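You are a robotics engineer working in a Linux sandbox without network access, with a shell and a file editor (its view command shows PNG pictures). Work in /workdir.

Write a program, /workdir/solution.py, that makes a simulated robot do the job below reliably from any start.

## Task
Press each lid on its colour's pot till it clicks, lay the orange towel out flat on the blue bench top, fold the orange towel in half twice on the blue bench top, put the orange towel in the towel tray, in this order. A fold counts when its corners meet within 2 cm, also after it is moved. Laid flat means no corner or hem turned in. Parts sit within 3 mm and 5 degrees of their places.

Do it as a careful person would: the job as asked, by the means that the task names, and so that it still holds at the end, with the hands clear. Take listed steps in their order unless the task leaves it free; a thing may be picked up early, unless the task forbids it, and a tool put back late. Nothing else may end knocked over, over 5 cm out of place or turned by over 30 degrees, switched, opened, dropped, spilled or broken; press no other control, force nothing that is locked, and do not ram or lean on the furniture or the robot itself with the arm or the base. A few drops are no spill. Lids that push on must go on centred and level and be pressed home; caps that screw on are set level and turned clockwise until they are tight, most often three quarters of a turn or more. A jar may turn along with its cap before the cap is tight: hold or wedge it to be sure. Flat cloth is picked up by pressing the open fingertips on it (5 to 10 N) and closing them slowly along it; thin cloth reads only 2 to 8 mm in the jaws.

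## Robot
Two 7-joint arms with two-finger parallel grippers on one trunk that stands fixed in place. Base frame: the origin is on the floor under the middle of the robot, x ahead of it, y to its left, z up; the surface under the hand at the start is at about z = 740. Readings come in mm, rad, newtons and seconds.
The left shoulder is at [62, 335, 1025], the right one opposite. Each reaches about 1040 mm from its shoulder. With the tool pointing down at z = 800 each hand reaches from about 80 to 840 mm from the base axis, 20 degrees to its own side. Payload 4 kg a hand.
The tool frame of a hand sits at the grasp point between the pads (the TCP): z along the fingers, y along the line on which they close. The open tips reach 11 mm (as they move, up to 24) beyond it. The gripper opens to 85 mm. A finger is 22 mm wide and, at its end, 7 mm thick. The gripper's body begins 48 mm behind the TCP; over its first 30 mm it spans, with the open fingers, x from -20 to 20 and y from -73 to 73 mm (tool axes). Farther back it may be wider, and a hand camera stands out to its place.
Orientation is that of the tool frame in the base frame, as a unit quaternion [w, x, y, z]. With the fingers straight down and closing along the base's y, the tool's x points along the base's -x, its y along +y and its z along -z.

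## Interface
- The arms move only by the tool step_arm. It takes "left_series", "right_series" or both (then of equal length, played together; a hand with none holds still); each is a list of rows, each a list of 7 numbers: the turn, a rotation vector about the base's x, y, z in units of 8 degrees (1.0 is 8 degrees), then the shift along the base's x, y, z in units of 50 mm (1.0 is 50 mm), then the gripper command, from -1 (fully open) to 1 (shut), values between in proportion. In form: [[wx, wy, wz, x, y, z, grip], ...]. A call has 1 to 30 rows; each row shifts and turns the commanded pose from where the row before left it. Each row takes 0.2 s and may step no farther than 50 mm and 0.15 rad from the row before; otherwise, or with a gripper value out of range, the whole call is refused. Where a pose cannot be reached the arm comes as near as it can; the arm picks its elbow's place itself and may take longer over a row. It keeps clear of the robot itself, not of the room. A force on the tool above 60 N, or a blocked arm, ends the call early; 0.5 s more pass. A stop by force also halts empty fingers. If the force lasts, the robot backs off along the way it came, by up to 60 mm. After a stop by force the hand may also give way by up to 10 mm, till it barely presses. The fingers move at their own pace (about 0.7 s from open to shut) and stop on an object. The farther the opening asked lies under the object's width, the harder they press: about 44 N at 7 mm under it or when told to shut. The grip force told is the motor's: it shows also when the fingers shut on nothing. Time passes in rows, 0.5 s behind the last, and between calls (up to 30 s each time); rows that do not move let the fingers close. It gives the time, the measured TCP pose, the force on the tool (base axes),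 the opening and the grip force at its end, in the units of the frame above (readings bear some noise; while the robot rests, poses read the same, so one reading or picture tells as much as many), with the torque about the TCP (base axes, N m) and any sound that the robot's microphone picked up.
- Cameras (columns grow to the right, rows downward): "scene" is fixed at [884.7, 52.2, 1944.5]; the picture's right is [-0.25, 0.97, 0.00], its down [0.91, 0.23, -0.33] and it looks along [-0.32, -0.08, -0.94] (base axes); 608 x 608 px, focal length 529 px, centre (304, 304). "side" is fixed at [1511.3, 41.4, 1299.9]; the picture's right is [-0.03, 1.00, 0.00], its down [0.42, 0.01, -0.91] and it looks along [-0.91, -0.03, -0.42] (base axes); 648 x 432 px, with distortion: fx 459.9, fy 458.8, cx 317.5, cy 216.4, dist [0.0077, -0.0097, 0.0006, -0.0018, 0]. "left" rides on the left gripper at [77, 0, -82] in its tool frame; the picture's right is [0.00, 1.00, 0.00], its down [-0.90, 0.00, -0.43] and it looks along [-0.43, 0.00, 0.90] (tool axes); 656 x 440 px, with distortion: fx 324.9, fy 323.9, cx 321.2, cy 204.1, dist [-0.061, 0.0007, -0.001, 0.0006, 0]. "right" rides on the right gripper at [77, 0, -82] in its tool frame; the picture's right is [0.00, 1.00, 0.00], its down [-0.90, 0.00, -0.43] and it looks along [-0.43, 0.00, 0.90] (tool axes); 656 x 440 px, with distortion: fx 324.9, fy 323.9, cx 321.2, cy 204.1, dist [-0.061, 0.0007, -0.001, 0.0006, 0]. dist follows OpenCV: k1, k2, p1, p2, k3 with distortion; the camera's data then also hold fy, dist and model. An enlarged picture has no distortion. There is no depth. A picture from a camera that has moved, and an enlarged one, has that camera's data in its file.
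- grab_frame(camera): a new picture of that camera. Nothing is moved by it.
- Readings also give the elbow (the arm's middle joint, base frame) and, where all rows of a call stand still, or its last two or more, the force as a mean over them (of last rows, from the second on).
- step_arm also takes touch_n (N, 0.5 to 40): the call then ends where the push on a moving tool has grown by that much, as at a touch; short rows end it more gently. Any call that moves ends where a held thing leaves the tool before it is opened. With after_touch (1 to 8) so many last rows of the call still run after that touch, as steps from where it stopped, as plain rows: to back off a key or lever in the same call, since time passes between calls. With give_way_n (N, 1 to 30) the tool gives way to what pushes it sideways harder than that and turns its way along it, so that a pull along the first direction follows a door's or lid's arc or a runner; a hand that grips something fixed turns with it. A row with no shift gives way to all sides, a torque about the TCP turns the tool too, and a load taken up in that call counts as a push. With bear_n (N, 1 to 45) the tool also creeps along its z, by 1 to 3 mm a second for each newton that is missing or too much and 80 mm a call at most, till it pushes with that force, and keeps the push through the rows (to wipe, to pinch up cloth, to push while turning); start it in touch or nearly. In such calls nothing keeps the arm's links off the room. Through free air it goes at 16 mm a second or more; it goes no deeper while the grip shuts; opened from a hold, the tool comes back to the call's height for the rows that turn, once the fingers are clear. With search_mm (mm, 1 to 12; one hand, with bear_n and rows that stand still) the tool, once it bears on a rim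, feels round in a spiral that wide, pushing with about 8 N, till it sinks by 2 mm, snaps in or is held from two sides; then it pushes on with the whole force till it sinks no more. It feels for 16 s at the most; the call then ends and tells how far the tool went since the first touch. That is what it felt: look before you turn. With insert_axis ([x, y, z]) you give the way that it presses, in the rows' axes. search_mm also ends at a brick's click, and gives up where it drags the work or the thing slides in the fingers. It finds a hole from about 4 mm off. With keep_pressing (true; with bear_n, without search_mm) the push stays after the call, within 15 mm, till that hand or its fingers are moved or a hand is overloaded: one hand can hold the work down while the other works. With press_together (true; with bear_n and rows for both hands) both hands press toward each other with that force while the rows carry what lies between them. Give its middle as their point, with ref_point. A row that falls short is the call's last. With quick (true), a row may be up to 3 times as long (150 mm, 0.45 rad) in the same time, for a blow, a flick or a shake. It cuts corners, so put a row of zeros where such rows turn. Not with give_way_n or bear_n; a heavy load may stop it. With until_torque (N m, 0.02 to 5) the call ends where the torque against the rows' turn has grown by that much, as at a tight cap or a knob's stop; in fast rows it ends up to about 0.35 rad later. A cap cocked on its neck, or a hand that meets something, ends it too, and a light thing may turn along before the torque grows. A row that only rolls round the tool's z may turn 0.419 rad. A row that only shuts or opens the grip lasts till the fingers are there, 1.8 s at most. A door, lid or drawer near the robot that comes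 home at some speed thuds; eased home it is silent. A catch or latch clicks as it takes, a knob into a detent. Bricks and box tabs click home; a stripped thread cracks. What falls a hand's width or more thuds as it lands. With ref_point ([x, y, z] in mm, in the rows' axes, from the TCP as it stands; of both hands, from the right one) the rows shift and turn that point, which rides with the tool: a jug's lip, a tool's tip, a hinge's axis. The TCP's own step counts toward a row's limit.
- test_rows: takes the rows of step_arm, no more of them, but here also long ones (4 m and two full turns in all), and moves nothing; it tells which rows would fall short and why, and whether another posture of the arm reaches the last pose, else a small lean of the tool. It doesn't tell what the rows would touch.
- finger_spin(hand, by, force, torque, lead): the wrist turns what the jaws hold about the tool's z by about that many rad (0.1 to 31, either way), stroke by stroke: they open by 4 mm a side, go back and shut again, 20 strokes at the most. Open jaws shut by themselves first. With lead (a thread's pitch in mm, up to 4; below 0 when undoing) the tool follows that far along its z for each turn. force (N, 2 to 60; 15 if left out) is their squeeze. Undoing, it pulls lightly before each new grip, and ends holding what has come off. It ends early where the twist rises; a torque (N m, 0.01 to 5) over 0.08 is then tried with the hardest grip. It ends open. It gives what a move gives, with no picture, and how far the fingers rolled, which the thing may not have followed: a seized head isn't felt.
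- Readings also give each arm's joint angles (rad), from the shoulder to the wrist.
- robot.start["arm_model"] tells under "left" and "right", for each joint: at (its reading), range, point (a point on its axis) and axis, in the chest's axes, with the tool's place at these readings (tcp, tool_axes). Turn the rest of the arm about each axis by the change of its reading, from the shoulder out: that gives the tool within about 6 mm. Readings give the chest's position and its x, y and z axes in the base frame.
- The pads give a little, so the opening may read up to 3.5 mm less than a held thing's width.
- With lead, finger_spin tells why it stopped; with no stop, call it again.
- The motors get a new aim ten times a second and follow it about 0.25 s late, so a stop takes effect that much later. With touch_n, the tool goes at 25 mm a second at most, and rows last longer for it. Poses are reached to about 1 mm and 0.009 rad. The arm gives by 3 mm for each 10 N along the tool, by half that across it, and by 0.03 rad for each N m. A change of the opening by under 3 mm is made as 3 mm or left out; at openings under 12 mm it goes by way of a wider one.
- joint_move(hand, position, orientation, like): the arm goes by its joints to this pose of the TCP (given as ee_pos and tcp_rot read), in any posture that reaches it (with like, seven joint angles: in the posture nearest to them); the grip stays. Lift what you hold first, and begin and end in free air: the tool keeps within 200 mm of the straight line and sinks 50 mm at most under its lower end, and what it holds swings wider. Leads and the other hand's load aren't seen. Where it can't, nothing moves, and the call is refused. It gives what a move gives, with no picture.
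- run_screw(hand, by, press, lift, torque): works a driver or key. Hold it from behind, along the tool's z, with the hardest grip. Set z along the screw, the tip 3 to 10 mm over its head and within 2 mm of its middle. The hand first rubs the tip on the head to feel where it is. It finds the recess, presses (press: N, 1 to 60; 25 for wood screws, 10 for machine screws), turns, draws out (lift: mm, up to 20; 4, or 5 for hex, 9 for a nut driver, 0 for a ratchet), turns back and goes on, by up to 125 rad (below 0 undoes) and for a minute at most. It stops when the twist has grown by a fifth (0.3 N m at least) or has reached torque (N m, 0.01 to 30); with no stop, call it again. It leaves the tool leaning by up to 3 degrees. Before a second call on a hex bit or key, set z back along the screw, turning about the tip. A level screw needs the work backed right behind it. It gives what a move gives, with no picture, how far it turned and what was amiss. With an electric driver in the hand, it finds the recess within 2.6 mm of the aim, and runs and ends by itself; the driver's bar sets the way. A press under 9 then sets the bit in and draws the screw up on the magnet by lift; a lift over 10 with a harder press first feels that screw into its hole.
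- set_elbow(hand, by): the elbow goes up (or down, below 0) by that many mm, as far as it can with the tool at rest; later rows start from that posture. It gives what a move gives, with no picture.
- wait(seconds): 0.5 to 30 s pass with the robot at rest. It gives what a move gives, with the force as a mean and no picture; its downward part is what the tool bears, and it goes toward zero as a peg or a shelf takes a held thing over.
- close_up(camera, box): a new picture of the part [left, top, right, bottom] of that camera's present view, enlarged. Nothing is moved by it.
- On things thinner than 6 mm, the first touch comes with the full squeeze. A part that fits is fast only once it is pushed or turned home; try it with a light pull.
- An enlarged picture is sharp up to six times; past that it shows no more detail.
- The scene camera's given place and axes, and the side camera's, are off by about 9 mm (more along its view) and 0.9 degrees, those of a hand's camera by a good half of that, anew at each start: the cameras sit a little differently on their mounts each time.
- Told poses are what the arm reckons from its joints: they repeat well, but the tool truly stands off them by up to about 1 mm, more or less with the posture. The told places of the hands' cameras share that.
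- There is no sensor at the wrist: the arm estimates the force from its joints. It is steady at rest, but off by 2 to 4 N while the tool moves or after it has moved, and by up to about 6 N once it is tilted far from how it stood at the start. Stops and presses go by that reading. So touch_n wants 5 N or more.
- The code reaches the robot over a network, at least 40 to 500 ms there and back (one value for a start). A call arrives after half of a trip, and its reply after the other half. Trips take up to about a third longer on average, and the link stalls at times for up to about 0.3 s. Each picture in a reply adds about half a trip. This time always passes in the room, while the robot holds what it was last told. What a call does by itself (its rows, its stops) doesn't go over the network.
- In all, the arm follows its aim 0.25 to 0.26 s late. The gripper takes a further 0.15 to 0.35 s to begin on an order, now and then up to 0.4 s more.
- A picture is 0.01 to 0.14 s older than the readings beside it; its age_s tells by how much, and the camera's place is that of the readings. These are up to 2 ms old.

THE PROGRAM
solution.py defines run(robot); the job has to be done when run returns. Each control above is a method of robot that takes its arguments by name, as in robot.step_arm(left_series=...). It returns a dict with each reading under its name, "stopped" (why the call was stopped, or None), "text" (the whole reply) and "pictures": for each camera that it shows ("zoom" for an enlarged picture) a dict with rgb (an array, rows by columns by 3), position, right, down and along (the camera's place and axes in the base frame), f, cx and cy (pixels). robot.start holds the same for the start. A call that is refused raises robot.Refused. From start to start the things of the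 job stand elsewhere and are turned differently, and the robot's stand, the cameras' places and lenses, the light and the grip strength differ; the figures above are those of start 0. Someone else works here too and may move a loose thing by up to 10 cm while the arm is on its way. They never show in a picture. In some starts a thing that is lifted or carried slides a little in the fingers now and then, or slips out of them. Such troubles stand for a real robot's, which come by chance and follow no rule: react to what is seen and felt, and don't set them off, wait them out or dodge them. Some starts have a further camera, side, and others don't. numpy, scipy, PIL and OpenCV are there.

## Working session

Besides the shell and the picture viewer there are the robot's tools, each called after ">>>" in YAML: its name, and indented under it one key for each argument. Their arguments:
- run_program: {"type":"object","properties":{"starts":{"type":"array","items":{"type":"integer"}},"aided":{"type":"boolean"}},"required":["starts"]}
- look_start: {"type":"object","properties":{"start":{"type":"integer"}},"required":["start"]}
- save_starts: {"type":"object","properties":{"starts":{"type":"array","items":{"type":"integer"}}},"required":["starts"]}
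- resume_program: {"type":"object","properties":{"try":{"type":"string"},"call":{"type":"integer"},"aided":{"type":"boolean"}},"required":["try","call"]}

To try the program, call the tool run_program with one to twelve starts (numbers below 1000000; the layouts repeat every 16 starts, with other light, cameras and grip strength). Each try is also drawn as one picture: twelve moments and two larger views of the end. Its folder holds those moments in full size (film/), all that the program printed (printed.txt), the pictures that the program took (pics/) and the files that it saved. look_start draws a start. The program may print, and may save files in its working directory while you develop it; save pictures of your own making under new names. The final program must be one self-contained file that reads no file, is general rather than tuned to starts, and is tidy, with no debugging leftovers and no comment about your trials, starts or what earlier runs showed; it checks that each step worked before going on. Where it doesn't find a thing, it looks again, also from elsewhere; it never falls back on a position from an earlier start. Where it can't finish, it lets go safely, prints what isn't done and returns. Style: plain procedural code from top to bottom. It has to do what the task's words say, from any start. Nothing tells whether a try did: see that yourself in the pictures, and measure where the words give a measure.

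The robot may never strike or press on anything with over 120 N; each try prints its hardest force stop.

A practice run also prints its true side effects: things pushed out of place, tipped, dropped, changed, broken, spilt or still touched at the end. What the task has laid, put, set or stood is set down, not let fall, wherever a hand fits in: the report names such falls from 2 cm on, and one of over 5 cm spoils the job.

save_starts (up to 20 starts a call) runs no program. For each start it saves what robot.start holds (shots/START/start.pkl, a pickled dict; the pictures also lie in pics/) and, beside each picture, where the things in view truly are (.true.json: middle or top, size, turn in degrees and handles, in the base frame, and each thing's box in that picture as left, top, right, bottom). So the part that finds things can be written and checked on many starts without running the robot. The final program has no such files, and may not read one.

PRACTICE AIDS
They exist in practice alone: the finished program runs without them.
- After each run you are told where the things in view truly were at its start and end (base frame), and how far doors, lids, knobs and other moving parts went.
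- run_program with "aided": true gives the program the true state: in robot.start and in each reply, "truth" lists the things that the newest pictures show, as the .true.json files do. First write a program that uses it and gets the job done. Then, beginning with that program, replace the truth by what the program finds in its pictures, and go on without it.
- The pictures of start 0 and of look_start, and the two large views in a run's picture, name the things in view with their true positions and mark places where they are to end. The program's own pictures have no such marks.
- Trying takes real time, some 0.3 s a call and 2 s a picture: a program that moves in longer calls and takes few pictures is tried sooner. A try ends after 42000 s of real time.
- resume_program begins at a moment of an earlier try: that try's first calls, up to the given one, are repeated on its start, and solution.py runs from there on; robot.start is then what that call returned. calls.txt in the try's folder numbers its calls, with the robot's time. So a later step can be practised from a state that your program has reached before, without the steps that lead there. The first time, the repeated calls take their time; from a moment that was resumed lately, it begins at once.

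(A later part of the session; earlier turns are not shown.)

```bash
cd /workdir && cat dev/expB.py && cat build.py && cat src/90_run.py && cat src/10_motion.py
```

```text
TOWEL_TIME = 480
def report(tag):
    for t in state['reply'].get('truth', []):
        if t['name'] == 'orange towel':
            o = np.array(t['own_corners']); d = lambda i, j: round(length(o[i] - o[j]))
            note('REPORT', tag, 'hems', d(0, 1), d(3, 2), 'sides', d(0, 3), d(1, 2), 'diag', d(0, 2), d(1, 3), 'top', t['top_z'], 'open', t['lies_open'], np.round(o - [0, 0, 740]).astype(int).tolist())
    if tag in ("hanging",): side_view()
_move=move
def move(*a,**k):
    if state['reply']['time']>state.get('deadline',1e9)+40:
        state['deadline']=1e9; raise Trouble('hard stop')
    return _move(*a,**k)
"""build.py [final] [runfile]: joins src/*.py into solution.py"""
import sys,glob,re
final='final' in sys.argv
alt=[a for a in sys.argv[1:] if a.endswith('.py')]
files=sorted(glob.glob('/workdir/src/[0-9]*.py'))
text=''.join(open(f).read() for f in files)+''.join('\n\n'+open(f).read() for f in alt)
if final: text=''.join(l for l in text.splitlines(True) if not l.rstrip().endswith('#dev'))
else: text=text.replace('import cv2\n',"import sys; sys.path.insert(0,'/workdir/dev')\nfrom tracer import Trace\nnote=lambda *a:None\nimport cv2\n",1)
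open('/workdir/solution.py','w').write(text)
compile(text,'solution.py','exec'); print(len(text.splitlines()),'lines')


def run(robot):
    robot = Trace(robot); globals()['note'] = robot.note  #dev
    take_over(robot)
    steps = [(cap_pots, "pressing all lids on"),
             (see_to_towel, "spreading and folding the towel and putting it in the tray")]
    try:
        while steps:
            steps[0][0]()
            del steps[0]
        tell("The lids are on, and the towel lies folded in the tray.")
    except Trouble as trouble:
        tell(f"Stopped, as {trouble}. Not done: " + "; ".join(words for _, words in steps))
    for hand in HANDS:
        park(hand)


def side_view():  #dev
    if 'side' in state["robot"].start["pictures"]: state["robot"].grab_frame(camera="side")  #dev
def report(tag):  #dev
    for t in state['reply'].get('truth', []):  #dev
        if t['name'] == 'orange towel':  #dev
            o = np.array(t['own_corners']); d = lambda i, j: round(length(o[i] - o[j]))  #dev
            note('REPORT', tag, 'hems', d(0, 1), d(3, 2), 'sides', d(0, 3), d(1, 2), 'diag', d(0, 2), d(1, 3), 'top', t['top_z'], 'open', t['lies_open'], np.round(o - [0, 0, 740]).astype(int).tolist())  #dev
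"""Caps the four paint pots, then spreads the towel, folds it twice and lays it in the tray.

Lengths are in mm and angles in degrees, in the base frame. A pose of a hand is an array of seven:
the place of its TCP (3), the lean of its fingers toward x and y (2), its yaw and its opening.
"""
import cv2
import numpy as np
from scipy.optimize import least_squares
from scipy.spatial.transform import Rotation

HANDS = ("left", "right")
SIDE = {"left": 1, "right": -1}
OTHER = {"left": "right", "right": "left"}
SHOULDER = {"left": np.array([62.0, 335.0, 1025.0]), "right": np.array([62.0, -335.0, 1025.0])}
UPPER_ARM, FOREARM, HAND_LENGTH = 421.0, 314.0, 310.0
FINGERS_DOWN = np.diag([-1.0, 1.0, -1.0])
CAMERA_PLACE = np.array([77.0, 0.0, -82.0])
SIGHT_LINE = np.array([-0.391, 0.0, 0.921])   # through a hand camera's picture, a little above its middle
BENCH = 740.0
OPEN = 85.0

state = {}   # the robot, its latest reply, and what has been found out about the room
aim = {}     # the pose that each hand was last brought to
mount = {}   # how each hand camera sits off its told place: a shift and a turn in tool axes


class Trouble(Exception):
    """The job cannot go on."""


def tell(words):
    print(f"{state['reply']['time']:5.0f} s  {words}")


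# ---------------------------------------------------------------- geometry

def length(vector):
    return float(np.linalg.norm(vector))


def unit(vector):
    return np.asarray(vector, float) / max(length(vector), 1e-9)


def heading(angle):
    return np.array([np.cos(np.radians(angle)), np.sin(np.radians(angle))])


def left_of(direction):
    return np.array([-direction[1], direction[0]])


def angle_of(vector):
    return float(np.degrees(np.arctan2(vector[1], vector[0])))


def wrap(angle, period=360):
    return (angle + period / 2) % period - period / 2


def bearing(hand, place):
    """The direction from the hand's shoulder to a place."""
    return angle_of(np.asarray(place)[:2] - SHOULDER[hand][:2])


def pose(place, z, yaw, opening, lean=(0, 0)):
    return np.array([place[0], place[1], z, lean[0], lean[1], yaw, opening], float)


def shifted(old, shift=(0, 0, 0), opening=None):
    new = old.copy()
    new[:len(shift)] += shift
    if opening is not None:
        new[6] = opening
    return new


def tool_axes(at):
    lean = Rotation.from_rotvec([at[4], -at[3], 0], degrees=True)
    return (lean * Rotation.from_euler("z", at[5], degrees=True)).as_matrix() @ FINGERS_DOWN


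def tip_reach(opening):
    """How far the fingertips stand beyond the TCP."""
    return np.sqrt(57.15 ** 2 - (opening / 2 - 6) ** 2) - 32.85


def within_reach(hand, at):
    """Whether the arm gets there with its elbow up, neither stretched out nor too bent at the wrist."""
    fingers = tool_axes(at)[:, 2]
    wrist = at[:3] - HAND_LENGTH * fingers - SHOULDER[hand]
    far = length(wrist)
    if not 260 < far < 712:
        return False
    bend = np.arccos((FOREARM ** 2 + far ** 2 - UPPER_ARM ** 2) / (2 * FOREARM * far))
    rise = np.arctan2(wrist[2], length(wrist[:2])) - bend
    forearm = np.append(unit(wrist[:2]) * np.cos(rise), np.sin(rise))
    return forearm @ fingers > np.cos(np.radians(103))


def leant_out(hand, at):
    """The pose with its fingers leant away from the shoulder, or toward it, as far as reaching it takes."""
    outward = heading(bearing(hand, at))
    for lean in sorted(range(-30, 80, 2), key=abs):
        new = shifted(at, [0, 0, 0, *(lean * outward)])
        if within_reach(hand, new):
            return new
    return at


# ---------------------------------------------------------------- motion

def reading(hand, name):
    return np.array(state["reply"][hand + "_" + name], float)


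def measured_axes(hand):
    return Rotation.from_quat(np.roll(reading(hand, "tcp_rot"), -1)).as_matrix()


def adopt_measured_pose(hand):
    axes = measured_axes(hand)
    lean = unit(axes[:2, 2]) * np.degrees(np.arccos(np.clip(-axes[2, 2], -1, 1)))
    upright = Rotation.from_rotvec([-lean[1], lean[0], 0], degrees=True).as_matrix() @ axes
    yaw = aim[hand][5] + wrap(angle_of(-upright[:, 0]) - aim[hand][5])
    aim[hand] = np.array([*reading(hand, "ee_pos"), *lean, yaw, aim[hand][6]])


def row_between(old, new):
    turn = Rotation.from_matrix(tool_axes(new) @ tool_axes(old).T).as_rotvec(degrees=True)
    grip = np.clip(1 - 2 * new[6] / OPEN, -1, 1)
    return [round(float(value), 6) for value in (*(turn / 8), *((new[:3] - old[:3]) / 50), grip)]


def move(*legs, step=45.0, **options):
    """Moves through the legs and tells whether the end was reached.

    A leg is a dict of poses by hand. It may also set its own "step" a row, or its least number of "rows".
    """
    hands = [hand for hand in HANDS if any(hand in leg for leg in legs)]
    track = [{hand: aim[hand] for hand in hands}]
    for leg in legs:
        start = track[-1]
        change = {hand: leg.get(hand, start[hand]) - start[hand] for hand in hands}
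        rows = max(max(length(way[:3]) / leg.get("step", step), (length(way[3:5]) + abs(way[5])) / 8)
                   for way in change.values())
        rows = max(leg.get("rows", 1), int(np.ceil(rows - 1e-6)))
        for row in range(1, rows + 1):
            track.append({hand: shifted(start[hand], way[:6] * row / rows, start[hand][6] + way[6])
                          for hand, way in change.items()})
    for first in range(0, len(track) - 1, 30):
        part = track[first:first + 31]
        series = {hand + "_series": [row_between(old[hand], new[hand]) for old, new in zip(part, part[1:])]
                  for hand in hands}
        state["reply"] = state["robot"].step_arm(**series, **options)
        state["clicked"] |= any("heard" in line and ("snap" in line or "click" in line)
                                for line in state["reply"]["text"].splitlines())
        aim.update(part[-1])
        cut_short = bool(state["reply"]["stopped"]) or "out of reach" in state["reply"]["text"]
        if cut_short:
            break
    for hand in HANDS:
        adopt_measured_pose(hand)
    return not cut_short


def set_opening(hands, opening):
    move({hand: shifted(aim[hand], opening=opening) for hand in hands})


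def swing_to(hand, at):
    """Goes to a pose in free air by the joints, which also brings the elbow up."""
    posture = [-np.radians(bearing(hand, at)), 0.45, 0.0, 1.5, 0.0, 1.2, 0.0]
    orientation = np.roll(Rotation.from_matrix(tool_axes(at)).as_quat(), 1)
    try:
        state["reply"] = state["robot"].joint_move(
            hand=hand, position=at[:3].tolist(), orientation=orientation.tolist(), like=posture)
    except state["robot"].Refused:
        return False
    aim[hand] = shifted(at, opening=aim[hand][6])
    adopt_measured_pose(hand)
    return length(aim[hand][:3] - at[:3]) < 10


def raise_elbow(hand):
    try:
        state["reply"] = state["robot"].set_elbow(hand=hand, by=200)
    except state["robot"].Refused:
        pass


def travel(hand, to, height=870.0):
    """Takes an empty hand to a pose, crossing the bench at a safe height; tells whether it got there."""
    def raised(at):
        return leant_out(hand, shifted(at, [0, 0, max(0.0, height - at[2])]))

    def cross():
        return move(*[{hand: raised(at)} for at in (aim[hand], to) if at[2] < height - 1], {hand: to})

    if cross():
        return True
    for arm in HANDS:
        raise_elbow(arm)
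    if cross():
        return True
    move({hand: shifted(aim[hand], [0, 0, max(0.0, 930 - aim[hand][2])])})
    above = raised(shifted(to, [0, 0, max(0.0, 930 - to[2])]))
    return swing_to(hand, above) and move({hand: to})


def rest_pose(hand):
    place = SHOULDER[hand][:2] + [330, SIDE[hand] * 220]
    return pose(place, 1000, bearing(hand, place) + 180, OPEN)


def park(hand):
    if length(aim[hand][:3] - rest_pose(hand)[:3]) > 30:
        travel(hand, rest_pose(hand))


def take_over(robot):
    """Starts both arms off from their resting places with the elbows up."""
    state.clear()
    state.update(robot=robot, reply=robot.start, clicked=False, twist={})
    for hand in HANDS:
        aim[hand] = pose((0, 0), 0, 180, OPEN)
        mount[hand] = np.zeros(6)
        adopt_measured_pose(hand)
    for hand in HANDS:
        if not swing_to(hand, rest_pose(hand)):
            park(hand)
```

```bash
cd /workdir && cat src/50_handling.py && cat src/60_spread.py
```

```text
# ---------------------------------------------------------------- handling the towel
#
# A grip is a place, the direction along which the fingers close there, and the direction in which the cloth is to
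# lead off toward the other hand. Cloth buckles best along its weave, so the fingers close along an edge if one shows.

PINCH_OPENING = 40.0
EASING = 14.0        # how far a new pinch is lifted before its thickness is read
FIRM_GRIP = 17.0     # newtons
HEM_INSET, SIDE_INSET = 28.0, 18.0   # how far in from the hem and from the side a corner is pinched


class Lost(Exception):
    """The towel is not held, or does not lie, as it should."""


def thickness(hand):
    return float(reading(hand, "gripper_width"))


def has_cloth(hand):
    return aim[hand][6] == 0 and thickness(hand) >= 0.8


def fingertips(hand):
    return aim[hand][:3] + tool_axes(aim[hand])[:, 2] * tip_reach(aim[hand][6])


def tips_pose(place, height, yaw, opening, lean):
    """The pose that has its fingertips over a place, their lowest edge that high above the bench."""
    at = pose(place, BENCH + height + 11 * np.sin(np.radians(length(lean))), yaw, opening, lean)
    return shifted(at, -tool_axes(at)[:, 2] * tip_reach(opening))


def level_pose(hand, place, height, yaw, opening, lean=(0, 0)):
    """A pose with both fingertips equally high, as near that yaw and lean as the reach allows."""
    outward = bearing(hand, place)
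    askew = wrap(yaw - outward, 180)
    for swivel in range(0, 91, 10):
        eased = np.sign(askew) * min(swivel, abs(askew))
        way = heading(outward + askew - eased)
        for tilt in sorted(range(-24, 25 + swivel // 3, 2), key=lambda tilt: abs(tilt - way @ lean)):
            at = tips_pose(place, height, yaw - eased, opening, tilt * way)
            if within_reach(hand, at) and within_reach(hand, shifted(at, [0, 0, 45])):
                return at
    raise Lost


def holding(hand, place, height, lead, lean=(0, 0)):
    """The pose that holds the pinched cloth over a place, leading off from the fingers along `lead`."""
    outward = bearing(hand, place)
    yaw = outward + 180 + np.clip(wrap(angle_of(lead) - state["twist"][hand] - outward - 180), -140, 140)
    for tilt in sorted(range(-30, 82, 2), key=abs):
        at = tips_pose(place, height, yaw, 0, lean + tilt * heading(outward))
        if within_reach(hand, at):
            break
    return at


def kept_apart(places, pose_for):
    """Poses over a place for each hand, leant apart as far as wrists and cameras need; a far hand leans least."""
    for lean in range(0, 32, 2):
        toward = {hand: unit(places.get(OTHER[hand], place) - place) for hand, place in places.items()}
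        poses = {hand: pose_for(hand, lean * min(1, 1 + way[0]) * way) for hand, way in toward.items()}
        wrists = [at[:3] - HAND_LENGTH * tool_axes(at)[:, 2] for at in poses.values()]
        cameras = [at[:3] + tool_axes(at) @ CAMERA_PLACE for at in poses.values()]
        if len(poses) == 1 or (length(wrists[0] - wrists[1]) > 240 and length(cameras[0] - cameras[1]) > 110):
            break
    return poses


def both_holding(middle, height, span, line=90.0):
    """Both hands either side of a place, `line` pointing from the right one to the left one."""
    places = {hand: middle + SIDE[hand] * heading(line) * span / 2 for hand in HANDS}
    return kept_apart(places, lambda hand, lean: holding(hand, places[hand], height, -SIDE[hand] * heading(line), lean))


def pinch_yaw(hand, place, closing, lead):
    """Of the two yaws that close the fingers along a direction, the one that leaves the wrist room to turn."""
    wanted = angle_of(lead) + 180 + 45 * SIDE[hand]
    middle = bearing(hand, place) + 180
    turn = wrap(wanted + wrap(angle_of(closing) + 90 - wanted, 180) - middle)
    return middle + (turn if abs(turn) <= 118 else wrap(turn + 180))


def pressing_poses(grips, opening):
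    """The poses that put the fingertips on the bench at these grips."""
    def pressing(hand, lean):
        return level_pose(hand, grips[hand][0], -2, pinch_yaw(hand, *grips[hand]), opening, lean)

    return kept_apart({hand: grip[0] for hand, grip in grips.items()}, pressing)


def hover(poses):
    for hand, at in sorted(poses.items()):
        arrived = travel(hand, shifted(at, [0, 0, 45]), height=at[2] + 90 * (length(aim[hand][:2] - at[:2]) > 30))
        if not arrived or length(reading(hand, "ft_force")) > 12:
            raise Lost


def touch_down(poses, pile):
    """Brings the hovering fingertips down on cloth that is at most `pile` high."""
    move({hand: shifted(at, [0, 0, pile + 6]) for hand, at in poses.items()}, step=20)
    move(poses, step=5, touch_n=6)


def finger_rows(hands, opening, pace, drift=None):
    """Legs that open or shut the fingers by `pace` a row, their tips level; each hand shifts by its drift meanwhile."""
    before = max(aim[hand][6] for hand in hands)
    legs = []
    for part in np.linspace(0, 1, round(abs(opening - before) / pace) + 1)[1:]:
        width = before + part * (opening - before)
        sink = tip_reach(before) - tip_reach(width)
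        # Rows that also shift a little do not wait for the fingers, which then move evenly.
        legs.append({hand: shifted(aim[hand], sink * tool_axes(aim[hand])[:, 2]
                                   + part * (drift or {}).get(hand, np.array([0.5, 0, 0])), width) for hand in hands})
    return legs


def work_fingers(hands, opening, force, drift=None):
    """Opens or shuts the fingers slowly while they press on the cloth."""
    move({"rows": 2}, *finger_rows(hands, opening, 5, drift), bear_n=force)


def tighten(hands, thickest):
    """Jaws that have come to rest on cloth without squeezing it flat do so once they are slackened and shut again."""
    for _ in range(3):
        slack = [hand for hand in hands
                 if thickness(hand) > (1 if reading(hand, "grasp_force") < FIRM_GRIP else thickest)]
        if slack:
            note('slack', [(hand, thickness(hand), float(reading(hand, 'grasp_force'))) for hand in slack])  #dev
            move(*[{"rows": rows, **{hand: shifted(aim[hand], [0, 0, rise], part * (thickness(hand) + 3)) for hand in slack}}
                   for rise, part, rows in ((-8, 0, 2), (-9, 1, 2), (-8, 0, 4), (0, 0, 2))])


def ease_up(grips, thickest=OPEN):
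    """Lifts new holds a little: the fingers only shut fully, and show what they have, once they are off the bench."""
    halfway, lifted = ({hand: shifted(aim[hand], [0, 0, part * EASING]) for hand in grips} for part in (0.5, 1))
    move(halfway, {"rows": 1}, lifted, {"rows": 1}, step=EASING / 4)
    tighten(grips, thickest)
    for hand, (_, _, lead) in grips.items():
        state["twist"][hand] = angle_of(lead) - aim[hand][5]
        note('pinched', hand, np.round(grips[hand][0]), 'w', thickness(hand), 'g', reading(hand, 'grasp_force'), 'lean', round(length(aim[hand][3:5])), 'twist', round(wrap(state['twist'][hand])))  #dev


def ease_down(hands):
    move({hand: shifted(aim[hand], [0, 0, -EASING]) for hand in hands}, step=EASING / 4)


def withdraw(hands):
    move({hand: shifted(aim[hand], -50 * tool_axes(aim[hand])[:, 2]) for hand in hands}, step=17)


def let_go(hands, opening=50.0):
    set_opening(hands, opening)
    withdraw(hands)


def pinch(grips, pile):
    """Presses the open fingertips on the cloth and closes them along it; tells whether each hand holds a fold."""
    poses = pressing_poses(grips, PINCH_OPENING)
    hover(poses)
    touch_down(poses, pile)
    empty = list(grips)
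    for last in (False, True):
        work_fingers(empty, 0, 9)
        ease_up({hand: grips[hand] for hand in empty})
        empty = [hand for hand in grips if thickness(hand) <= 1]
        if not empty:
            return True
        ease_down(grips if last else empty)
        work_fingers(grips if last else empty, PINCH_OPENING, 6)
    withdraw(grips)
    return False


def smooth_out(strokes, pile):
    """Sets two fingertips down at a place and spreads them: one holds the cloth, the other wipes it outward."""
    grips = {hand: (place + 6 * outward, outward, -outward) for hand, (place, outward) in strokes.items()}
    poses = pressing_poses(grips, 12)
    closing = {hand: heading(at[5] + 90) for hand, at in poses.items()}
    outward = {hand: way * np.sign(way @ strokes[hand][1]) for hand, way in closing.items()}
    hover(poses)
    touch_down({hand: shifted(at, [0, 0, 0, *(2 * outward[hand])]) for hand, at in poses.items()}, pile)
    work_fingers(strokes, 70, 7, {hand: np.append(29 * way, 0) for hand, way in outward.items()})
    withdraw(strokes)
    report('smoothed')  #dev


def fingers_fit(place, closing):
    reach = PINCH_OPENING / 2 + 14
    return all(room_at(point) > 3 for point in patch(place, closing, (-reach, 0, reach), left_of(closing), (-13, 13)))


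def corner_grip(corner, deep=False):
    """A grip at a point of the outline where the fingers have room, or None."""
    tip, hem, side, inward = (corner[part] for part in ("tip", "hem", "side", "inward"))
    grips = [(tip + depth * inward, heading(angle_of(inward) + turn), inward)
             for depth in (32, 44, 56) for turn in (0, 30, -30, 60, -60)]
    if corner["woven"] and deep:
        grips.insert(0, (tip + 60 * inward, side, inward))
    elif corner["woven"]:
        grips[:0] = [(tip + (SIDE_INSET + more) * hem + (HEM_INSET + further) * side, side, hem)
                     for more, further in ((0, 0), (12, 0), (0, 12))]
    return next((grip for grip in grips if fingers_fit(*grip[:2])), None)


def take_corner(hand, corner, deep=False):
    """Looks closely at a point of the outline and pinches it up; gives it as seen then, or None."""
    expected = corner["tip"]
    for _ in range(2):
        grip = corner_grip(corner, deep)
        if grip is None:
            return None
        turn = wrap(pinch_yaw(hand, *grip) - bearing(hand, grip[0]) - 180)
        plan = plan_of(look(hand, corner["tip"] + 10 * corner["inward"], BENCH, 250, np.clip(turn, -90, 90)))
        close = [seen for seen in corners_of(plan) if length(seen["tip"] - expected) < 45]
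        note('examine', hand, np.round(corner['tip']), [(np.round(c['tip']), c['flaws']) for c in close])  #dev
        if close and close[0]["flaw"] < max(1, corner["flaw"]):
            corner = close[0]
        elif close:
            corner = dict(corner, tip=nearest([seen["tip"] for seen in close], expected, 45))
        grip = corner_grip(corner, deep)
        if grip is None or not share(plan, "cloth", grip[0]):
            return None
        if pinch({hand: grip}, 14.0 if corner["flaw"] < 1 else 30.0):
            return corner
    return None


def carry(*legs, step=40.0):
    """Moves hands that hold the towel, and makes sure that they still do."""
    arrived = move(*legs, step=step)
    if not arrived or not all(has_cloth(hand) for hand in HANDS if any(hand in leg for leg in legs)):
        raise Lost


def held_line():
    """Middle, span and direction of the line from the right hand's fingertips to the left one's."""
    left, right = fingertips("left")[:2], fingertips("right")[:2]
    return (left + right) / 2, length(left - right), angle_of(left - right)


def hoist(to, height, span, line):
    """Lifts the towel with both hands till it hangs free, then takes it over a place."""
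    middle, _, start = held_line()
    turn = wrap(line - start)
    carry({hand: leant_out(hand, shifted(aim[hand], [0, 0, 20])) for hand in HANDS}, step=10)
    carry(*[both_holding(middle + part ** 2 * (to - middle), 20 + min(1, 1.6 * part) * (height - 20), span,
                         start + part * turn) for part in np.linspace(0, 1, 9)[1:]], step=32)


def tauten(middle, height, most):
    """Draws the hands apart till the cloth between them pulls; gives a span that keeps it nearly taut."""
    taut = not move(both_holding(middle, height, most), step=2.5, touch_n=8)
    span = held_line()[1] - 7 * taut
    note('taut', taut, round(span), reading('left', 'ft_force'), reading('right', 'ft_force'))  #dev
    return span


def laying_path(end, direction, hanging, last_height=5.0):
    """Places and heights for a hold that lets hanging cloth touch down trailing, and lays it out up to `end`."""
    stations = [(1.25 * hanging + 70, hanging + 7), (hanging + 10, hanging - 18), (hanging - 40, hanging - 38),
                (40, 28), (0, last_height)]
    return [(end - way * direction, height) for way, height in stations]


def put_down():
    """Lowers whatever the hands still hold onto the free strip of bench and lets go of it."""
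    holders = [hand for hand in HANDS if has_cloth(hand)]
    if len(holders) == 2:
        move(both_holding(strip_place(330), 330, min(held_line()[1], 240)))
    for hand in HANDS:
        if hand not in holders[:1] and length(aim[hand][:3] - rest_pose(hand)[:3]) > 30:
            let_go([hand])
            park(hand)
    for hand in holders[:1]:
        lead = (0, -SIDE[hand])
        move({hand: leant_out(hand, shifted(aim[hand], [0, 0, max(0.0, 930 - aim[hand][2])]))},
             {hand: holding(hand, strip_place(400), 420, lead)}, {hand: holding(hand, strip_place(130), 20, lead), "step": 30})
        let_go([hand])


# ---------------------------------------------------------------- laying it out flat

HEM_SPAN = TOWEL_WIDTH - 2 * SIDE_INSET   # between two holds on the corners of a hem
HEM_DROP = TOWEL_LENGTH - HEM_INSET - 8   # how far the towel hangs down from them
CLEAN = 0.8                               # the most flaw that a corner may have to be trusted as one of the towel's own


def hand_for(corner):
    """The hand that, holding this corner, has the hem hanging on the robot's side of its fingers."""
    return "left" if left_of(corner["hem"]) @ corner["side"] > 0 else "right"


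def can_pinch(hand, corner):
    try:
        pressing_poses({hand: corner_grip(corner)}, PINCH_OPENING)
    except Lost:
        return False
    return True


def take_hold(plan, toward, skip):
    """Pinches the towel at its best corner after `skip` of them; gives the hand, and whether that corner is clean.

    Where it may lie double, `toward` points to its own corners, and a pinch well in from one peels off the top layer.
    """
    corners = [corner for corner in corners_of(plan) if corner_grip(corner)]
    doubled = toward is not None
    if doubled:
        corners.sort(key=lambda corner: -corner["tip"] @ toward)
    for corner in (corners[skip:] + corners[:skip])[:4]:
        fitting = hand_for(corner) if corner["woven"] else "left" if corner["inward"][1] < 0 else "right"
        hand = fitting if can_pinch(fitting, corner) else OTHER[fitting]
        park(OTHER[hand])
        taken = take_corner(hand, corner, deep=doubled)
        if taken:
            return hand, not doubled and taken["flaw"] < CLEAN and hand_for(taken) == hand
    raise Lost


def trail_out(hand):
    """Hangs the towel from a hand and trails it out on the bench; gives the corners at its end, the best first."""
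    side = SIDE[hand]
    rise = leant_out(hand, shifted(aim[hand], [0, 0, max(0.0, 930 - aim[hand][2])]))
    carry({hand: rise}, {hand: holding(hand, strip_place(210, -side * 140), 530, (0, -side))}, {"rows": 3})
    carry({hand: holding(hand, strip_place(210, side * 120), 270, (0, -side))},
          {hand: holding(hand, strip_place(210, side * 225), 150, (0, -side))}, step=30)
    expected = strip_place(210, -side * 60)
    plan = plan_of(look(OTHER[hand], expected, BENCH, 400, side * 90 - bearing(OTHER[hand], expected)))
    trailing = [corner for corner in corners_of(plan)
                if length(corner["tip"] - fingertips(hand)[:2]) > 215 and side * corner["inward"][1] > -0.2]
    note('trailing', [(np.round(c['tip']), c['flaws']) for c in trailing])  #dev
    return sorted(trailing, key=lambda corner: 40 * np.clip(corner["flaw"], 1, 2) + side * corner["tip"][1])


def leave_lying(hand):
    """Lowers a hold to the bench and lets go, without disturbing the rest of the towel."""
    park(OTHER[hand])
    place = np.clip(fingertips(hand)[:2], strip_place(0, -160), strip_place(600, 160))
    move({hand: holding(hand, place, 15, (0, -SIDE[hand]))}, step=30)
    let_go([hand])


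def lay_as_triangle(keeper):
    """Lays the towel down from two opposite ends and lets go of one; the corners between point to the robot."""
    free, side = OTHER[keeper], SIDE[keeper]
    span = np.clip(held_line()[1] - 10, 240, 320)
    carry(both_holding(strip_place(200), 280, span), both_holding(strip_place(150), 390, span))
    span = tauten(strip_place(150), 390, 390)
    carry(both_holding(strip_place(20), 330, span), {"rows": 2}, step=25)
    side_view()  #dev
    aside = next((side * way for way in range(-20, 90, 10)
                  if room_at(strip_place(360, side * (way - span / 2))) > 60), side * 90)
    carry(both_holding(strip_place(125), 215, span), both_holding(strip_place(320, aside), 72, span),
          both_holding(strip_place(360, aside), 68, span), step=26)
    carry({free: holding(free, strip_place(360, aside - side * (span / 2 - 15)), 20, (0, side)),
           keeper: holding(keeper, fingertips(keeper)[:2], 66, (0, -side), np.array([0, -side * 14]))}, step=20)
    let_go([free])
    raise_elbow(keeper)


def take_other_end_of_hem(keeper):
    """Looks for the corner whose hem runs to the hand that holds the triangle, and pinches it with the other."""
    free, held = OTHER[keeper], fingertips(keeper)[:2]
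    corners = corners_of(plan_of(look(free, held - [200, SIDE[keeper] * 150], BENCH, 380)))
    note('peaks', keeper, np.round(held), [(np.round(c['tip']), round(float(c['flaw']), 1), round(c['hem'] @ unit(held - c['tip']), 2), round(length(held - c['tip']))) for c in corners])  #dev
    for corner in corners:
        to_keeper = held - corner["tip"]
        if corner["woven"] and corner["hem"] @ unit(to_keeper) > 0.88 and 155 < length(to_keeper) < TOWEL_WIDTH + 5:
            return take_corner(free, corner) is not None
    return False


def take_hem_by_triangle(plan, stacked, skip):
    """Tries to get hold of both ends of a hem of the crumpled towel; where it cannot, it leaves cleaner corners bare.

    A towel that trails short hangs double, so it is put down and taken by its far end instead.
    """
    for toward in [heading(225) if stacked else None] + 3 * [heading(0)]:
        keeper, trusted = take_hold(plan, toward, skip)
        trailing = trail_out(keeper)
        if trailing:
            break
        put_down()
        plan, skip = overview(), 0
    else:
        return False
    trusted = trusted and thickness(keeper) < 3.5
    note('keeper', keeper, trusted, thickness(keeper), [round(float(c['flaw']), 1) for c in trailing])  #dev
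    if trusted or all(corner["flaw"] >= CLEAN for corner in trailing):
        if any(take_corner(OTHER[keeper], corner, deep=trusted) for corner in trailing[:2]):
            lay_as_triangle(keeper)
            if take_other_end_of_hem(keeper):
                return True
    leave_lying(keeper)
    return False


def take_bare_hem(ends):
    """Pinches both ends of a hem at once; tells whether it has them."""
    left, right = sorted(ends, key=lambda end: -end["tip"][1] - 0.15 * SIDE[hand_for(end)] * TOWEL_WIDTH / 2)
    return pinch({"left": corner_grip(left), "right": corner_grip(right)}, 24)


def lay_from_hem():
    """Lays the towel down toward the robot, till the held hem is past the bench's edge and can fall open there.

    A towel that trails bunched up would slide off, so that one is left well in on the bench.
    """
    span = np.clip(held_line()[1], 200, HEM_SPAN - 8)
    hoist(strip_place(300), HEM_DROP + 45, span, 90)
    span = tauten(strip_place(300), HEM_DROP + 45, HEM_SPAN)
    path = laying_path(strip_place(-24), heading(180), HEM_DROP)
    carry(both_holding(path[0][0], HEM_DROP + 30, span), both_holding(*path[0], span), {"rows": 2}, step=25)
    side_view()  #dev
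    carry(*[both_holding(*station, span) for station in path[1:-1]], step=24)
    inner_strip = patch(strip_place(120), heading(0), range(0, 290, 10), heading(90), range(-200, 201, 10))
    covered = share(plan_of(view_from("scene")), "cloth", inner_strip)
    note('covered', round(covered, 2))  #dev
    depth, height = (max(-50, 212 - state["near"]), 12) if covered > 0.47 else (130, 28)
    carry(both_holding(strip_place(depth), height, span), step=24)
    report('laid')  #dev
    let_go(HANDS)


def hangs_over_edge(outline):
    """Whether the towel lies open across the bench's near edge."""
    at_edge = outline[outline[:, 0] < state["near"] + 15]
    far_end = outline[outline[:, 0] > outline[:, 0].max() - 70]
    return len(at_edge) > 0 and np.ptp(at_edge[:, 1]) > 200 and np.ptp(far_end[:, 1]) > 250


def front():
    """How far in from the near edge the hands can work on a hem."""
    return max(31, 315 - state["near"])


def draw_in(plan):
    """Presses the shut fingertips on the towel's far end and slides it till all of it is on the bench."""
    shape = shape_of(plan)
    far = shape["corners"][np.argsort(shape["corners"][:, 0])[2:]]
    across = unit(far[0] - far[1]) * np.sign(far[0][1] - far[1][1])
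    start, goal = far.mean(0) + 75 * left_of(across), strip_place(front() + TOWEL_LENGTH - 75)

    def pressing(part):
        way = unit(across + part * (heading(90) - across))
        return {hand: level_pose(hand, start + part * (goal - start) + SIDE[hand] * 122 * way, -2, 180, 0) for hand in HANDS}

    hover(pressing(0))
    touch_down(pressing(0), 12)
    move({"rows": 2}, *[{hand: shifted(at, [0, 0, 2]) for hand, at in pressing(part).items()}
                        for part in np.linspace(0.1, 1, 10)], step=16, bear_n=7)
    withdraw(HANDS)


def lies_flat(shape):
    """Whether the towel shows its full size, straight edges and all four corners."""
    full_size = np.all(shape["sizes"] > [TOWEL_LENGTH - 6, TOWEL_WIDTH - 15])
    return full_size and shape["ends"].max() < 15 and shape["gaps"].max() < 9 and shape["stray"] < 3.2


def nearly_flat(shape):
    return np.all(shape["sizes"] > [TOWEL_LENGTH - 70, TOWEL_WIDTH - 14]) and shape["stray"] < 4.2


def smooth_corners(shape):
    """Wipes out the corners that are curled or turned in, and the near hem if that is folded back."""
    along, folded_back = shape["along"], TOWEL_LENGTH - shape["sizes"][0]
    for end in (-1, 1):
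        strokes = {}
        for corner, gap in zip(shape["corners"], shape["gaps"]):
            side = np.sign((corner - shape["centre"]) @ left_of(along))
            hand, outward = "left" if side > 0 else "right", unit(end * along + side * left_of(along))
            if end * (corner - shape["centre"]) @ along < 0:
                continue
            if end < 0 and folded_back > 12:
                strokes[hand] = (corner + (folded_back + 26) * along - side * 30 * left_of(along), -along)
            elif gap > 6:
                strokes[hand] = (corner - max(70, 2 * gap + 26) * outward, outward)
        note('strokes', end, list(strokes))  #dev
        if strokes:
            for hand in set(HANDS) - set(strokes):
                park(hand)
            smooth_out(strokes, 14)


def spread_towel(stacked):
    """Lays the towel out flat, choosing each move by how it lies; gives its plan.

    `stacked` tells that it may still be folded, so that what looks like a corner is several of them.
    """
    draws = wipes = hem_grasps = losses = curls = 0
    while True:
        plan = overview()
        shape = shape_of(plan)
        curled = lies_flat(shape) and curls < 2 and corner_is_curled(shape)
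        if lies_flat(shape) and not curled:
            return plan
        stacked = stacked and not nearly_flat(shape)
        hems = [hem for hem in bare_hems(plan) if all(corner_grip(end) for end in hem)]
        if curled:
            curls += 1
            hems.sort(key=lambda hem: hem[0]["tip"][0])
        try:
            if hangs_over_edge(plan["outline"]) and draws < 2 and not stacked:
                note('ACTION draw')  #dev
                draws += 1
                draw_in(plan)
            elif nearly_flat(shape) and wipes < 1 and not curled:
                note('ACTION smooth')  #dev
                wipes += 1
                smooth_corners(shape)
            elif state["reply"]["time"] > state["deadline"]:
                raise Trouble("the towel could not be laid out flat in time")
            else:
                note('ACTION', hem_grasps, [[(np.round(c['tip']), round(float(c['flaw']), 1)) for c in hem] for hem in hems])  #dev
                if hems and hem_grasps < 3 and not stacked:
                    hem_grasps += 1
                    held = take_bare_hem(hems[-1 if nearly_flat(shape) else 0])
                else:
                    hem_grasps = 0
                    held = take_hem_by_triangle(plan, stacked, losses % 3)
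                stacked, losses = False, 0
                if held:
                    lay_from_hem()
                    draws = wipes = 0
        except Lost:
            note('LOST', __import__('traceback').format_exc().split('File')[-2:])  #dev
            losses += 1
            put_down()
```

```bash
cd /workdir && cat src/40_towelsight.py && cat dev/fold2stat.py && cat dev/tracer.py && ls runs | tail -5 && ls dev
```

```text
# ---------------------------------------------------------------- seeing the towel

TOWEL_LENGTH, TOWEL_WIDTH = 426.0, 294.0


def plan_of(view, z=BENCH + 2):
    """Where a view shows orange, where cloth (stripes included) and where bare ground, and the towel's outline."""
    rgb = redrawn(view, z)
    hsv = cv2.cvtColor(rgb, cv2.COLOR_RGB2HSV)
    orange = tinted(hsv, 19, 10, 0.45)
    if orange.any():
        hue, saturation, brightness = np.median(hsv[orange], axis=0)
        orange = tinted(hsv, hue, 7, max(0.45, 0.68 * saturation)) & (hsv[..., 2] > 0.33 * brightness)
    orange = cv2.morphologyEx(orange.astype(np.uint8), cv2.MORPH_OPEN, disc_kernel(2))
    cloth = cv2.morphologyEx(orange, cv2.MORPH_CLOSE, disc_kernel(9))
    cloth = cv2.morphologyEx(cloth, cv2.MORPH_OPEN, disc_kernel(3))
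    return {"orange": orange, "cloth": cloth, "bare": (cloth == 0) & (hsv[..., 2] > 0.25),
            "rgb": rgb,  #dev
            "outline": largest_outline(cloth, 2500)}


def share(plan, layer, places):
    """The part of some places at which a layer of the plan is set."""
    rows, columns = np.round(np.reshape(places, (-1, 2)) - PLAN_ORIGIN).astype(int).T
    return plan[layer][rows.clip(0, PLAN_SHAPE[0] - 1), columns.clip(0, PLAN_SHAPE[1] - 1)].mean()


def patch(origin, first, first_steps, second, second_steps):
    return [origin + a * first + b * second for a in first_steps for b in second_steps]


def evenly_spaced(outline):
    closed = np.vstack([outline, outline[:1]])
    closed[1:-1] = (closed[:-2] + closed[1:-1] + closed[2:]) / 3
    run = np.append(0, np.cumsum(np.linalg.norm(np.diff(closed, axis=0), axis=1)))
    return np.column_stack([np.interp(np.arange(0, run[-1]), run, closed[:, axis]) for axis in (0, 1)])


def fit_line(points):
    """A point on the line, its direction from the first point to the last, and the scatter about it."""
    middle = points.mean(0)
    along, across = np.linalg.svd(points - middle, full_matrices=False)[2]
    return middle, along * np.sign(along @ (points[-1] - points[0])), np.std(points @ across)


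def crossing(start, first, end, second):
    """Where the line from `start` along `first` meets that from `end` along `second`."""
    return start + first * np.linalg.solve(np.column_stack([first, -second]), end - start)[0]


def stripe_mismatch(plan, start, hem, side):
    """Near 0 where the cloth is plain along that hem and then shows one stripe running with it."""
    profile = np.array([share(plan, "orange", patch(start, hem, range(7, 45, 2), side, [way])) for way in range(60)])
    stripe = 24 + np.argmin(profile[24:48])
    return profile[stripe] + 1 - profile[5:stripe - 10].mean()


def corners_of(plan):
    """The points that stick out of the towel's outline, those most like a corner of its own first.

    Each has its tip, the directions of its hem and side, and a flaw: under 1 for a corner that is square,
    has straight edges, lies clear on the bench and shows the first stripe along its hem.
    """
    if len(plan["outline"]) == 0:
        return []
    points = evenly_spaced(plan["outline"])
    before, after = np.roll(points, 28, 0), np.roll(points, -28, 0)
    bulge = np.linalg.norm(points - (before + after) / 2, axis=1)
    corners = []
    for index in np.argsort(-bulge):
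        if bulge[index] < 9:
            break
        nearby = np.take(bulge, range(index - 20, index + 21), mode="wrap")
        if bulge[index] < nearby.max() or not share(plan, "cloth", (before[index] + after[index]) / 2):
            continue
        (start, first, wobble), (end, second, waver) = (
            fit_line(np.take(points, index + way * np.arange(7, 52), 0, mode="wrap")) for way in (1, -1))
        skew = abs(np.degrees(np.arccos(np.clip(first @ second, -1, 1))) - 90)
        tip = points[index]
        if skew < 40:
            tip = crossing(start, first, end, second)
        mismatch, hem, side = min(((stripe_mismatch(plan, tip, hem, side), hem, side)
                                   for hem, side in ((first, second), (second, first))), key=lambda fit: fit[0])
        around = patch(tip, hem, range(0, 41, 8), side, [-8]) + patch(tip, side, range(0, 41, 8), hem, [-8])
        flaws = [skew / 20, max(wobble, waver) / 2.2, length(tip - points[index]) / 9, mismatch / 0.5,
                 (1 - share(plan, "bare", around)) / 0.4, 1.5 * (tip[0] < state["near"] + 6)]
        corners.append({"tip": tip if length(tip - points[index]) < 9 else points[index], "hem": hem, "side": side,
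                        "inward": unit(hem + side), "flaw": max(flaws), "woven": max(flaws) < 1.3})
        corners[-1]['flaws'] = np.round(flaws, 2)  #dev
    return sorted(corners, key=lambda corner: corner["flaw"])


def hem_end(plan, corner):
    """Follows a hem from its corner along the outline; gives its other end, or None if too little of it is bare."""
    points = evenly_spaced(plan["outline"])
    start = np.argmin(np.linalg.norm(points - corner["tip"], axis=1))
    track = max((np.take(points, start + way * np.arange(350), 0, mode="wrap") for way in (1, -1)),
                key=lambda track: (track[40] - track[0]) @ corner["hem"])
    for end in range(60, 330):
        back = unit(track[end - 55] - track[end])
        if unit(track[end] - track[end + 12]) @ back < np.cos(np.radians(40)):
            break
    sense = np.sign(left_of(corner["hem"]) @ corner["side"])
    stretches = [(track[way], unit(track[way + 50] - track[way])) for way in range(20, end - 80, 20)]
    striped = [stripe_mismatch(plan, place, hem, sense * left_of(hem)) < 0.5 for place, hem in stretches]
    tip, side = track[end + 4], -sense * left_of(back)
    if not 215 < length(tip - corner["tip"]) < TOWEL_WIDTH + 14 or np.mean(striped) < 0.8:
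        return None
    return {"tip": tip, "hem": back, "side": side, "inward": unit(back + side), "flaw": 2.0, "woven": True}


def bare_hems(plan):
    """The hems that lie open to the hands, the best first, each as its clean corner and its other end."""
    corners = corners_of(plan)
    hems = []
    for corner in corners:
        end = hem_end(plan, corner) if corner["flaw"] < 1.2 else None
        if end:
            match = [other for other in corners if length(other["tip"] - end["tip"]) < 16 and other["flaw"] < 1]
            hems.append((corner, match[0] if match and match[0]["hem"] @ end["hem"] > 0.8 else end))
    return sorted(hems, key=lambda hem: 20 * (hem[0]["flaw"] + hem[1]["flaw"]) - length(hem[0]["tip"] - hem[1]["tip"]))


def shape_of(plan):
    """The four-sided figure that the towel's edges make.

    It has a centre, a long axis, sizes and corners; `gaps` tells how far the cloth stays short of each corner,
    `ends` how much the lengths of facing edges differ, and `stray` how crooked the worst edge is.
    """
    points = evenly_spaced(plan["outline"])
    centre, along, sizes = box_round(points)
    edges = []
    for outward, half in zip((along, left_of(along), -along, -left_of(along)), np.tile(sizes / 2, 2)):
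        ahead, aside = (points - centre) @ outward, (points - centre) @ left_of(outward)
        abreast = np.abs(aside) < 0.7 * (sizes.sum() / 2 - half)
        on_edge = abreast & (ahead > min(half / 2, ahead[abreast].max() - 10))
        edges.append(fit_line(points[on_edge][np.argsort(aside[on_edge])]))
    corners = np.array([crossing(*edge[:2], *following[:2]) for edge, following in zip(edges, edges[1:] + edges[:1])])
    lengths = np.linalg.norm(corners - np.roll(corners, -1, 0), axis=1).reshape(2, 2)
    shape = {"centre": corners.mean(0), "along": unit(corners[0] - corners[1] + corners[3] - corners[2]),
             "sizes": lengths.mean(0), "ends": np.ptp(lengths, axis=0), "corners": corners,
             "gaps": np.linalg.norm(points - corners[:, None], axis=2).min(1), "stray": max(edge[2] for edge in edges)}
    note('shape', np.round(shape['centre']), round(angle_of(shape['along'])), *[np.round(shape[k], 1) for k in ('sizes', 'ends', 'gaps', 'stray')])  #dev
    return shape


def on_stripe(plan, place, across):
    """The place moved along `across` onto the middle of the stripe beside it."""
    ways = np.arange(-20, 21)
    pale = [1.001 - share(plan, "orange", patch(place, across, [way], left_of(across), range(-10, 11, 2)))
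            for way in ways]
    return place + across * np.average(ways, weights=pale)


def edge_near(plan, place, inward, reach):
    """The place moved along `inward`, by `reach` at most, onto the edge of the cloth; as it is where none shows."""
    covered = [share(plan, "cloth", patch(place, inward, [way], left_of(inward), range(-8, 9, 2))) > 0.5
               for way in range(-reach, reach)]
    return place + inward * (np.argmax(covered) - reach if np.argmax(covered) else 0)


def undisturbed(plan, close_plan):
    """Whether a closer look shows the towel where the plan has it."""
    roomy = {"cloth": cv2.dilate(plan["cloth"], disc_kernel(12))}
    note('undisturbed', len(close_plan['outline']) and round(share(roomy, 'cloth', close_plan['outline']), 3))  #dev
    return len(close_plan["outline"]) > 0 and share(roomy, "cloth", close_plan["outline"]) > 0.9


def hem_heights(shape):
    """How far the near hem stands up, every 5 mm from its right corner on: seen at a slant, it sticks out by as much."""
    along = shape["along"]
    corner = min(shape["corners"], key=lambda corner: corner @ (along + left_of(along)))
    park("left")
    plan = plan_of(look("right", corner, BENCH, 260, angle_of(along) - bearing("right", corner), 55))
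    cells = (np.argwhere(plan["orange"]) + PLAN_ORIGIN - corner) @ np.column_stack([-along, left_of(along)])
    past, aside = cells[np.all(np.abs(cells - [12, 15]) < [37, 45], axis=1)].T
    aside = aside - np.min(aside[past < -5], initial=15)
    heights = np.array([np.max(past[np.abs(aside - way) <= 2.5], initial=-25) for way in range(-5, 40, 5)])
    note('hem heights', np.round(heights))  #dev
    report('slant')  #dev
    return heights


def corner_is_curled(shape):
    heights = hem_heights(shape)
    return heights[:3].max() > heights[4:8].min() + 6.5


def overview(distance=520.0, expected=None, z=BENCH + 2):
    """A plan of the whole towel, wherever it lies."""
    spots = [strip_place(*spot) for spot in ((230, 0), (230, 200), (230, -200), (430, 0), (230, 400), (230, -400))]
    for spot in spots if expected is None else [expected] + spots:
        for _ in range(3):
            plan = plan_of(look_down("left" if spot[1] > -120 else "right", spot, distance), z)
            if len(plan["outline"]) == 0:
                break
            seen = (plan["outline"].min(0) + plan["outline"].max(0)) / 2
            if abs(seen[1] - spot[1]) < 35 and abs(seen[0] - spot[0]) < 120:
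                break
            spot = seen
        if len(plan["outline"]):
            report('overview')  #dev
            return plan
    raise Trouble("the towel was not found")
"""per second fold: where the held pair's corners are (top T, bottom B) from the right fingertips, and the final stack"""
import sys,glob,re,numpy as np
def calls(run):
    out=[]; tw=None; P={}
    for l in open(run+'/trace.txt'):
        if re.match(r'\d+ ',l): out.append(dict(n=int(l.split()[0]),head=l.split()[2],notes=[],tw=tw,P=dict(P)))
        elif l.startswith('     towel'): tw=np.array(eval(l[11:l.index('open')]),float)-[0,0,740]; out[-1]['tw']=tw
        elif l.startswith(('     l ','     r ')):
            P[l[5]]=(np.array(eval(l[7:l.index(']')+1]))-[0,0,740],float(re.search(r'w=([\d.]+)',l)[1])); out[-1]['P']=dict(P)
        elif l.startswith('## ') and out: out[-1]['notes'].append(l[3:].strip())
    return out
f=lambda v:'('+' '.join(f'{x:3.0f}' for x in v)+')'
if __name__=='__main__':
  for run in sorted(glob.glob('/workdir/runs/'+sys.argv[1])):
    C=calls(run); top=None
    for i,c in enumerate(C):
        if any(n=='STAGE flat' for n in c['notes']): top=set(np.argsort(c['tw'][:,0])[:2])
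        if any(n=='STAGE fold1' for n in c['notes']):
            o=c['tw']; R=set(np.argsort(o[:,1])[:2]); T=(R&top).pop(); B=(R-top).pop(); t=(top-R).pop(); b=({0,1,2,3}-R-top).pop()
            line=f"{run[-3:]}@{c['n']} B-T {f(o[B]-o[T])} b-t {f(o[b]-o[t])}"; done=False
            for d in C[i+1:]:
                N=' '.join(d['notes']); o=d['tw']
                if 'LOST' in N and 'STAGE fold2' not in N: break
                if 'REPORT eased' in N or 'REPORT hanging' in N: p,w=d['P']['r']; line+=f"\n   {d['n']} {'eased' if 'eased' in N else 'hang '} w {w} T {f(o[T]-p)} B {f(o[B]-p)}"+(f" b-t {f(o[b]-o[t])}" if 'hang' in N else '')
                if 'REPORT station' in N: p,w=d['P']['r']; last=f"\n   {d['n']} down  w {w} T {f(o[T]-p)} B {f(o[B]-p)} b {f(o[b]-p)} t {f(o[t]-p)}"
                if 'STAGE fold2' in N: line+=last+f"\n   {d['n']} end         T {f(o[T]-p)} B {f(o[B]-p)} b {f(o[b]-p)} t {f(o[t]-p)} MOST {max(np.linalg.norm(u-v) for u in o for v in o):.0f}"; done=True; break
            if done: print(line)
"""Development wrapper: writes each call, its reply and the truth to trace.txt; keeps pictures with their state."""
import numpy as np, time, pickle, sys, builtins, cv2
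class Trace:
    def __init__(s,robot):
        s.r=robot; s.start=robot.start; s.Refused=robot.Refused; s.f=open('trace.txt','w',buffering=1); s.n=0; s.t0=time.time(); s.state=robot.start
    def note(s,*a): s.f.write('## '+' '.join(map(str,a))+'\n')
    def __getattr__(s,name):
        def call(**kw):
            try: r=getattr(s.r,name)(**kw)
            except s.Refused as e:
                s.f.write(f'REFUSED {name} {e}\n'); raise
            s.n+=1
            opts={k:(len(v) if k.endswith('series') else v) for k,v in kw.items() if k not in('like','orientation')}
            fr=sys._getframe(1); who=[]
            while fr and fr.f_code.co_name!='run' and len(who)<4: who.append(fr.f_code.co_name); fr=fr.f_back
            line=f"{s.n} {name[:4]} {'<'.join(w for w in who if w not in('move','<genexpr>'))} {' '.join(f'{k[:5]}={v}' for k,v in opts.items())}"
            if 'time' in r:
                s.state=r
                line+=f" t={r['time']} real={time.time()-s.t0:.0f}"
                for h in('left','right'):
                    if h+'_series' in kw or kw.get('hand')==h: line+=f"\n     {h[0]} {r[h+'_ee_pos']} F={r[h+'_ft_force']} w={r[h+'_gripper_width']} g={r[h+'_grasp_force']} q={np.round(r[h+'_joint angles'],1).tolist()}"
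                ex=[l for l in r['text'].split('\n') if not l.startswith(('time','left_','right_','chest')) and 'joints allow' not in l and not l.startswith('stops so far')]
                if ex: line+='\n     !! '+' | '.join(ex)
                for t in r.get('truth',[]):
                    if t['name']=='orange towel':
                        x=f"\n     towel {np.round(t['own_corners']).astype(int).tolist()} open={t['lies_open']} top={t['top_z']}"
                        if x!=getattr(s,'__dict__').get('lt'): line+=x; s.lt=x
                    elif 'lid' in t['name']:
                        x=(t['centre'],t['tilt'])
                        if x!=s.__dict__.get(t['name']): line+=f"\n     {t['name']} {x}"; s.__dict__[t['name']]=x
            elif name=='test_rows': line+=' '+r['text']
            for c,p in r['pictures'].items():
                q={k:v for k,v in p.items() if k!='rgb'}; q['jpg']=cv2.imencode('.png',p['rgb'])[1]
                pickle.dump(dict(mount=dict(sys._getframe(1).f_globals.get('mount',{})),cam=q,camera=kw.get('camera'),who=who,truth=r.get('truth'),state={k:v for k,v in s.state.items() if k not in('pictures','text')}),open(f'shot_{s.n:03d}.pkl','wb'))
            s.f.write(line+'\n')
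            return r
        return call
def load(f):
    d=pickle.load(open(f,'rb')); d['cam']['rgb']=cv2.imdecode(d['cam'].pop('jpg'),1); return d
117_start207
117_start208
117_start209
117_start210
117_start211
70_twohandB.txt
__pycache__
brief.py
calib.pkl
calib.py
calib2.py
centrestat.py
collect.py
common.py
crop.py
curl2.py
curl3.py
curlstat.py
depthstat.py
dragstat.py
dry.py
dry2.py
ed.py
emptytrail.py
exp1.py
exp10.py
exp11.py
exp12.py
exp13.py
exp14.py
exp15.py
exp16.py
exp17.py
exp18.py
exp19.py
exp2.py
exp20.py
exp21.py
exp22.py
exp23.py
exp24.py
exp25.py
exp26.py
exp27.py
exp28.py
exp29.py
exp3.py
exp30.py
exp31.py
exp32.py
exp33.py
exp34.py
exp35.py
exp36.py
exp37.py
exp38.py
exp39.py
exp4.py
exp40.py
exp41.py
exp42.py
exp43.py
exp44.py
exp45.py
exp5.py
exp6.py
exp7.py
exp8.py
exp9.py
expA.py
expB.py
expL.py
feat.py
feat2.py
flatstat.py
fold1stat.py
fold2stat.py
folded.pkl
grips.py
hangv.py
jaws.py
latch.py
layouts.py
laystat.py
lg.py
lib.py
lidstat.py
lookv.py
mounts.pkl
ov.py
pinches.py
pk.py
plans.pkl
plans2.pkl
prof.py
pstat.py
reach.py
reach2.py
release.py
scenetest.py
shapetest.py
sheet.py
shots.py
show.py
sidecrop.py
slants.py
sol117.py
stack.py
stack2.py
story.py
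stripes.pkl
stripestat.py
tracer.py
trailv.py
transferstat.py
traytest.py
tri.py
tri2.py
tstat.py
two.sh
u_fold1.py
u_fold2.py
u_look.py
unaided.py
viz.py
who.py
zoom.py
zs.py
```

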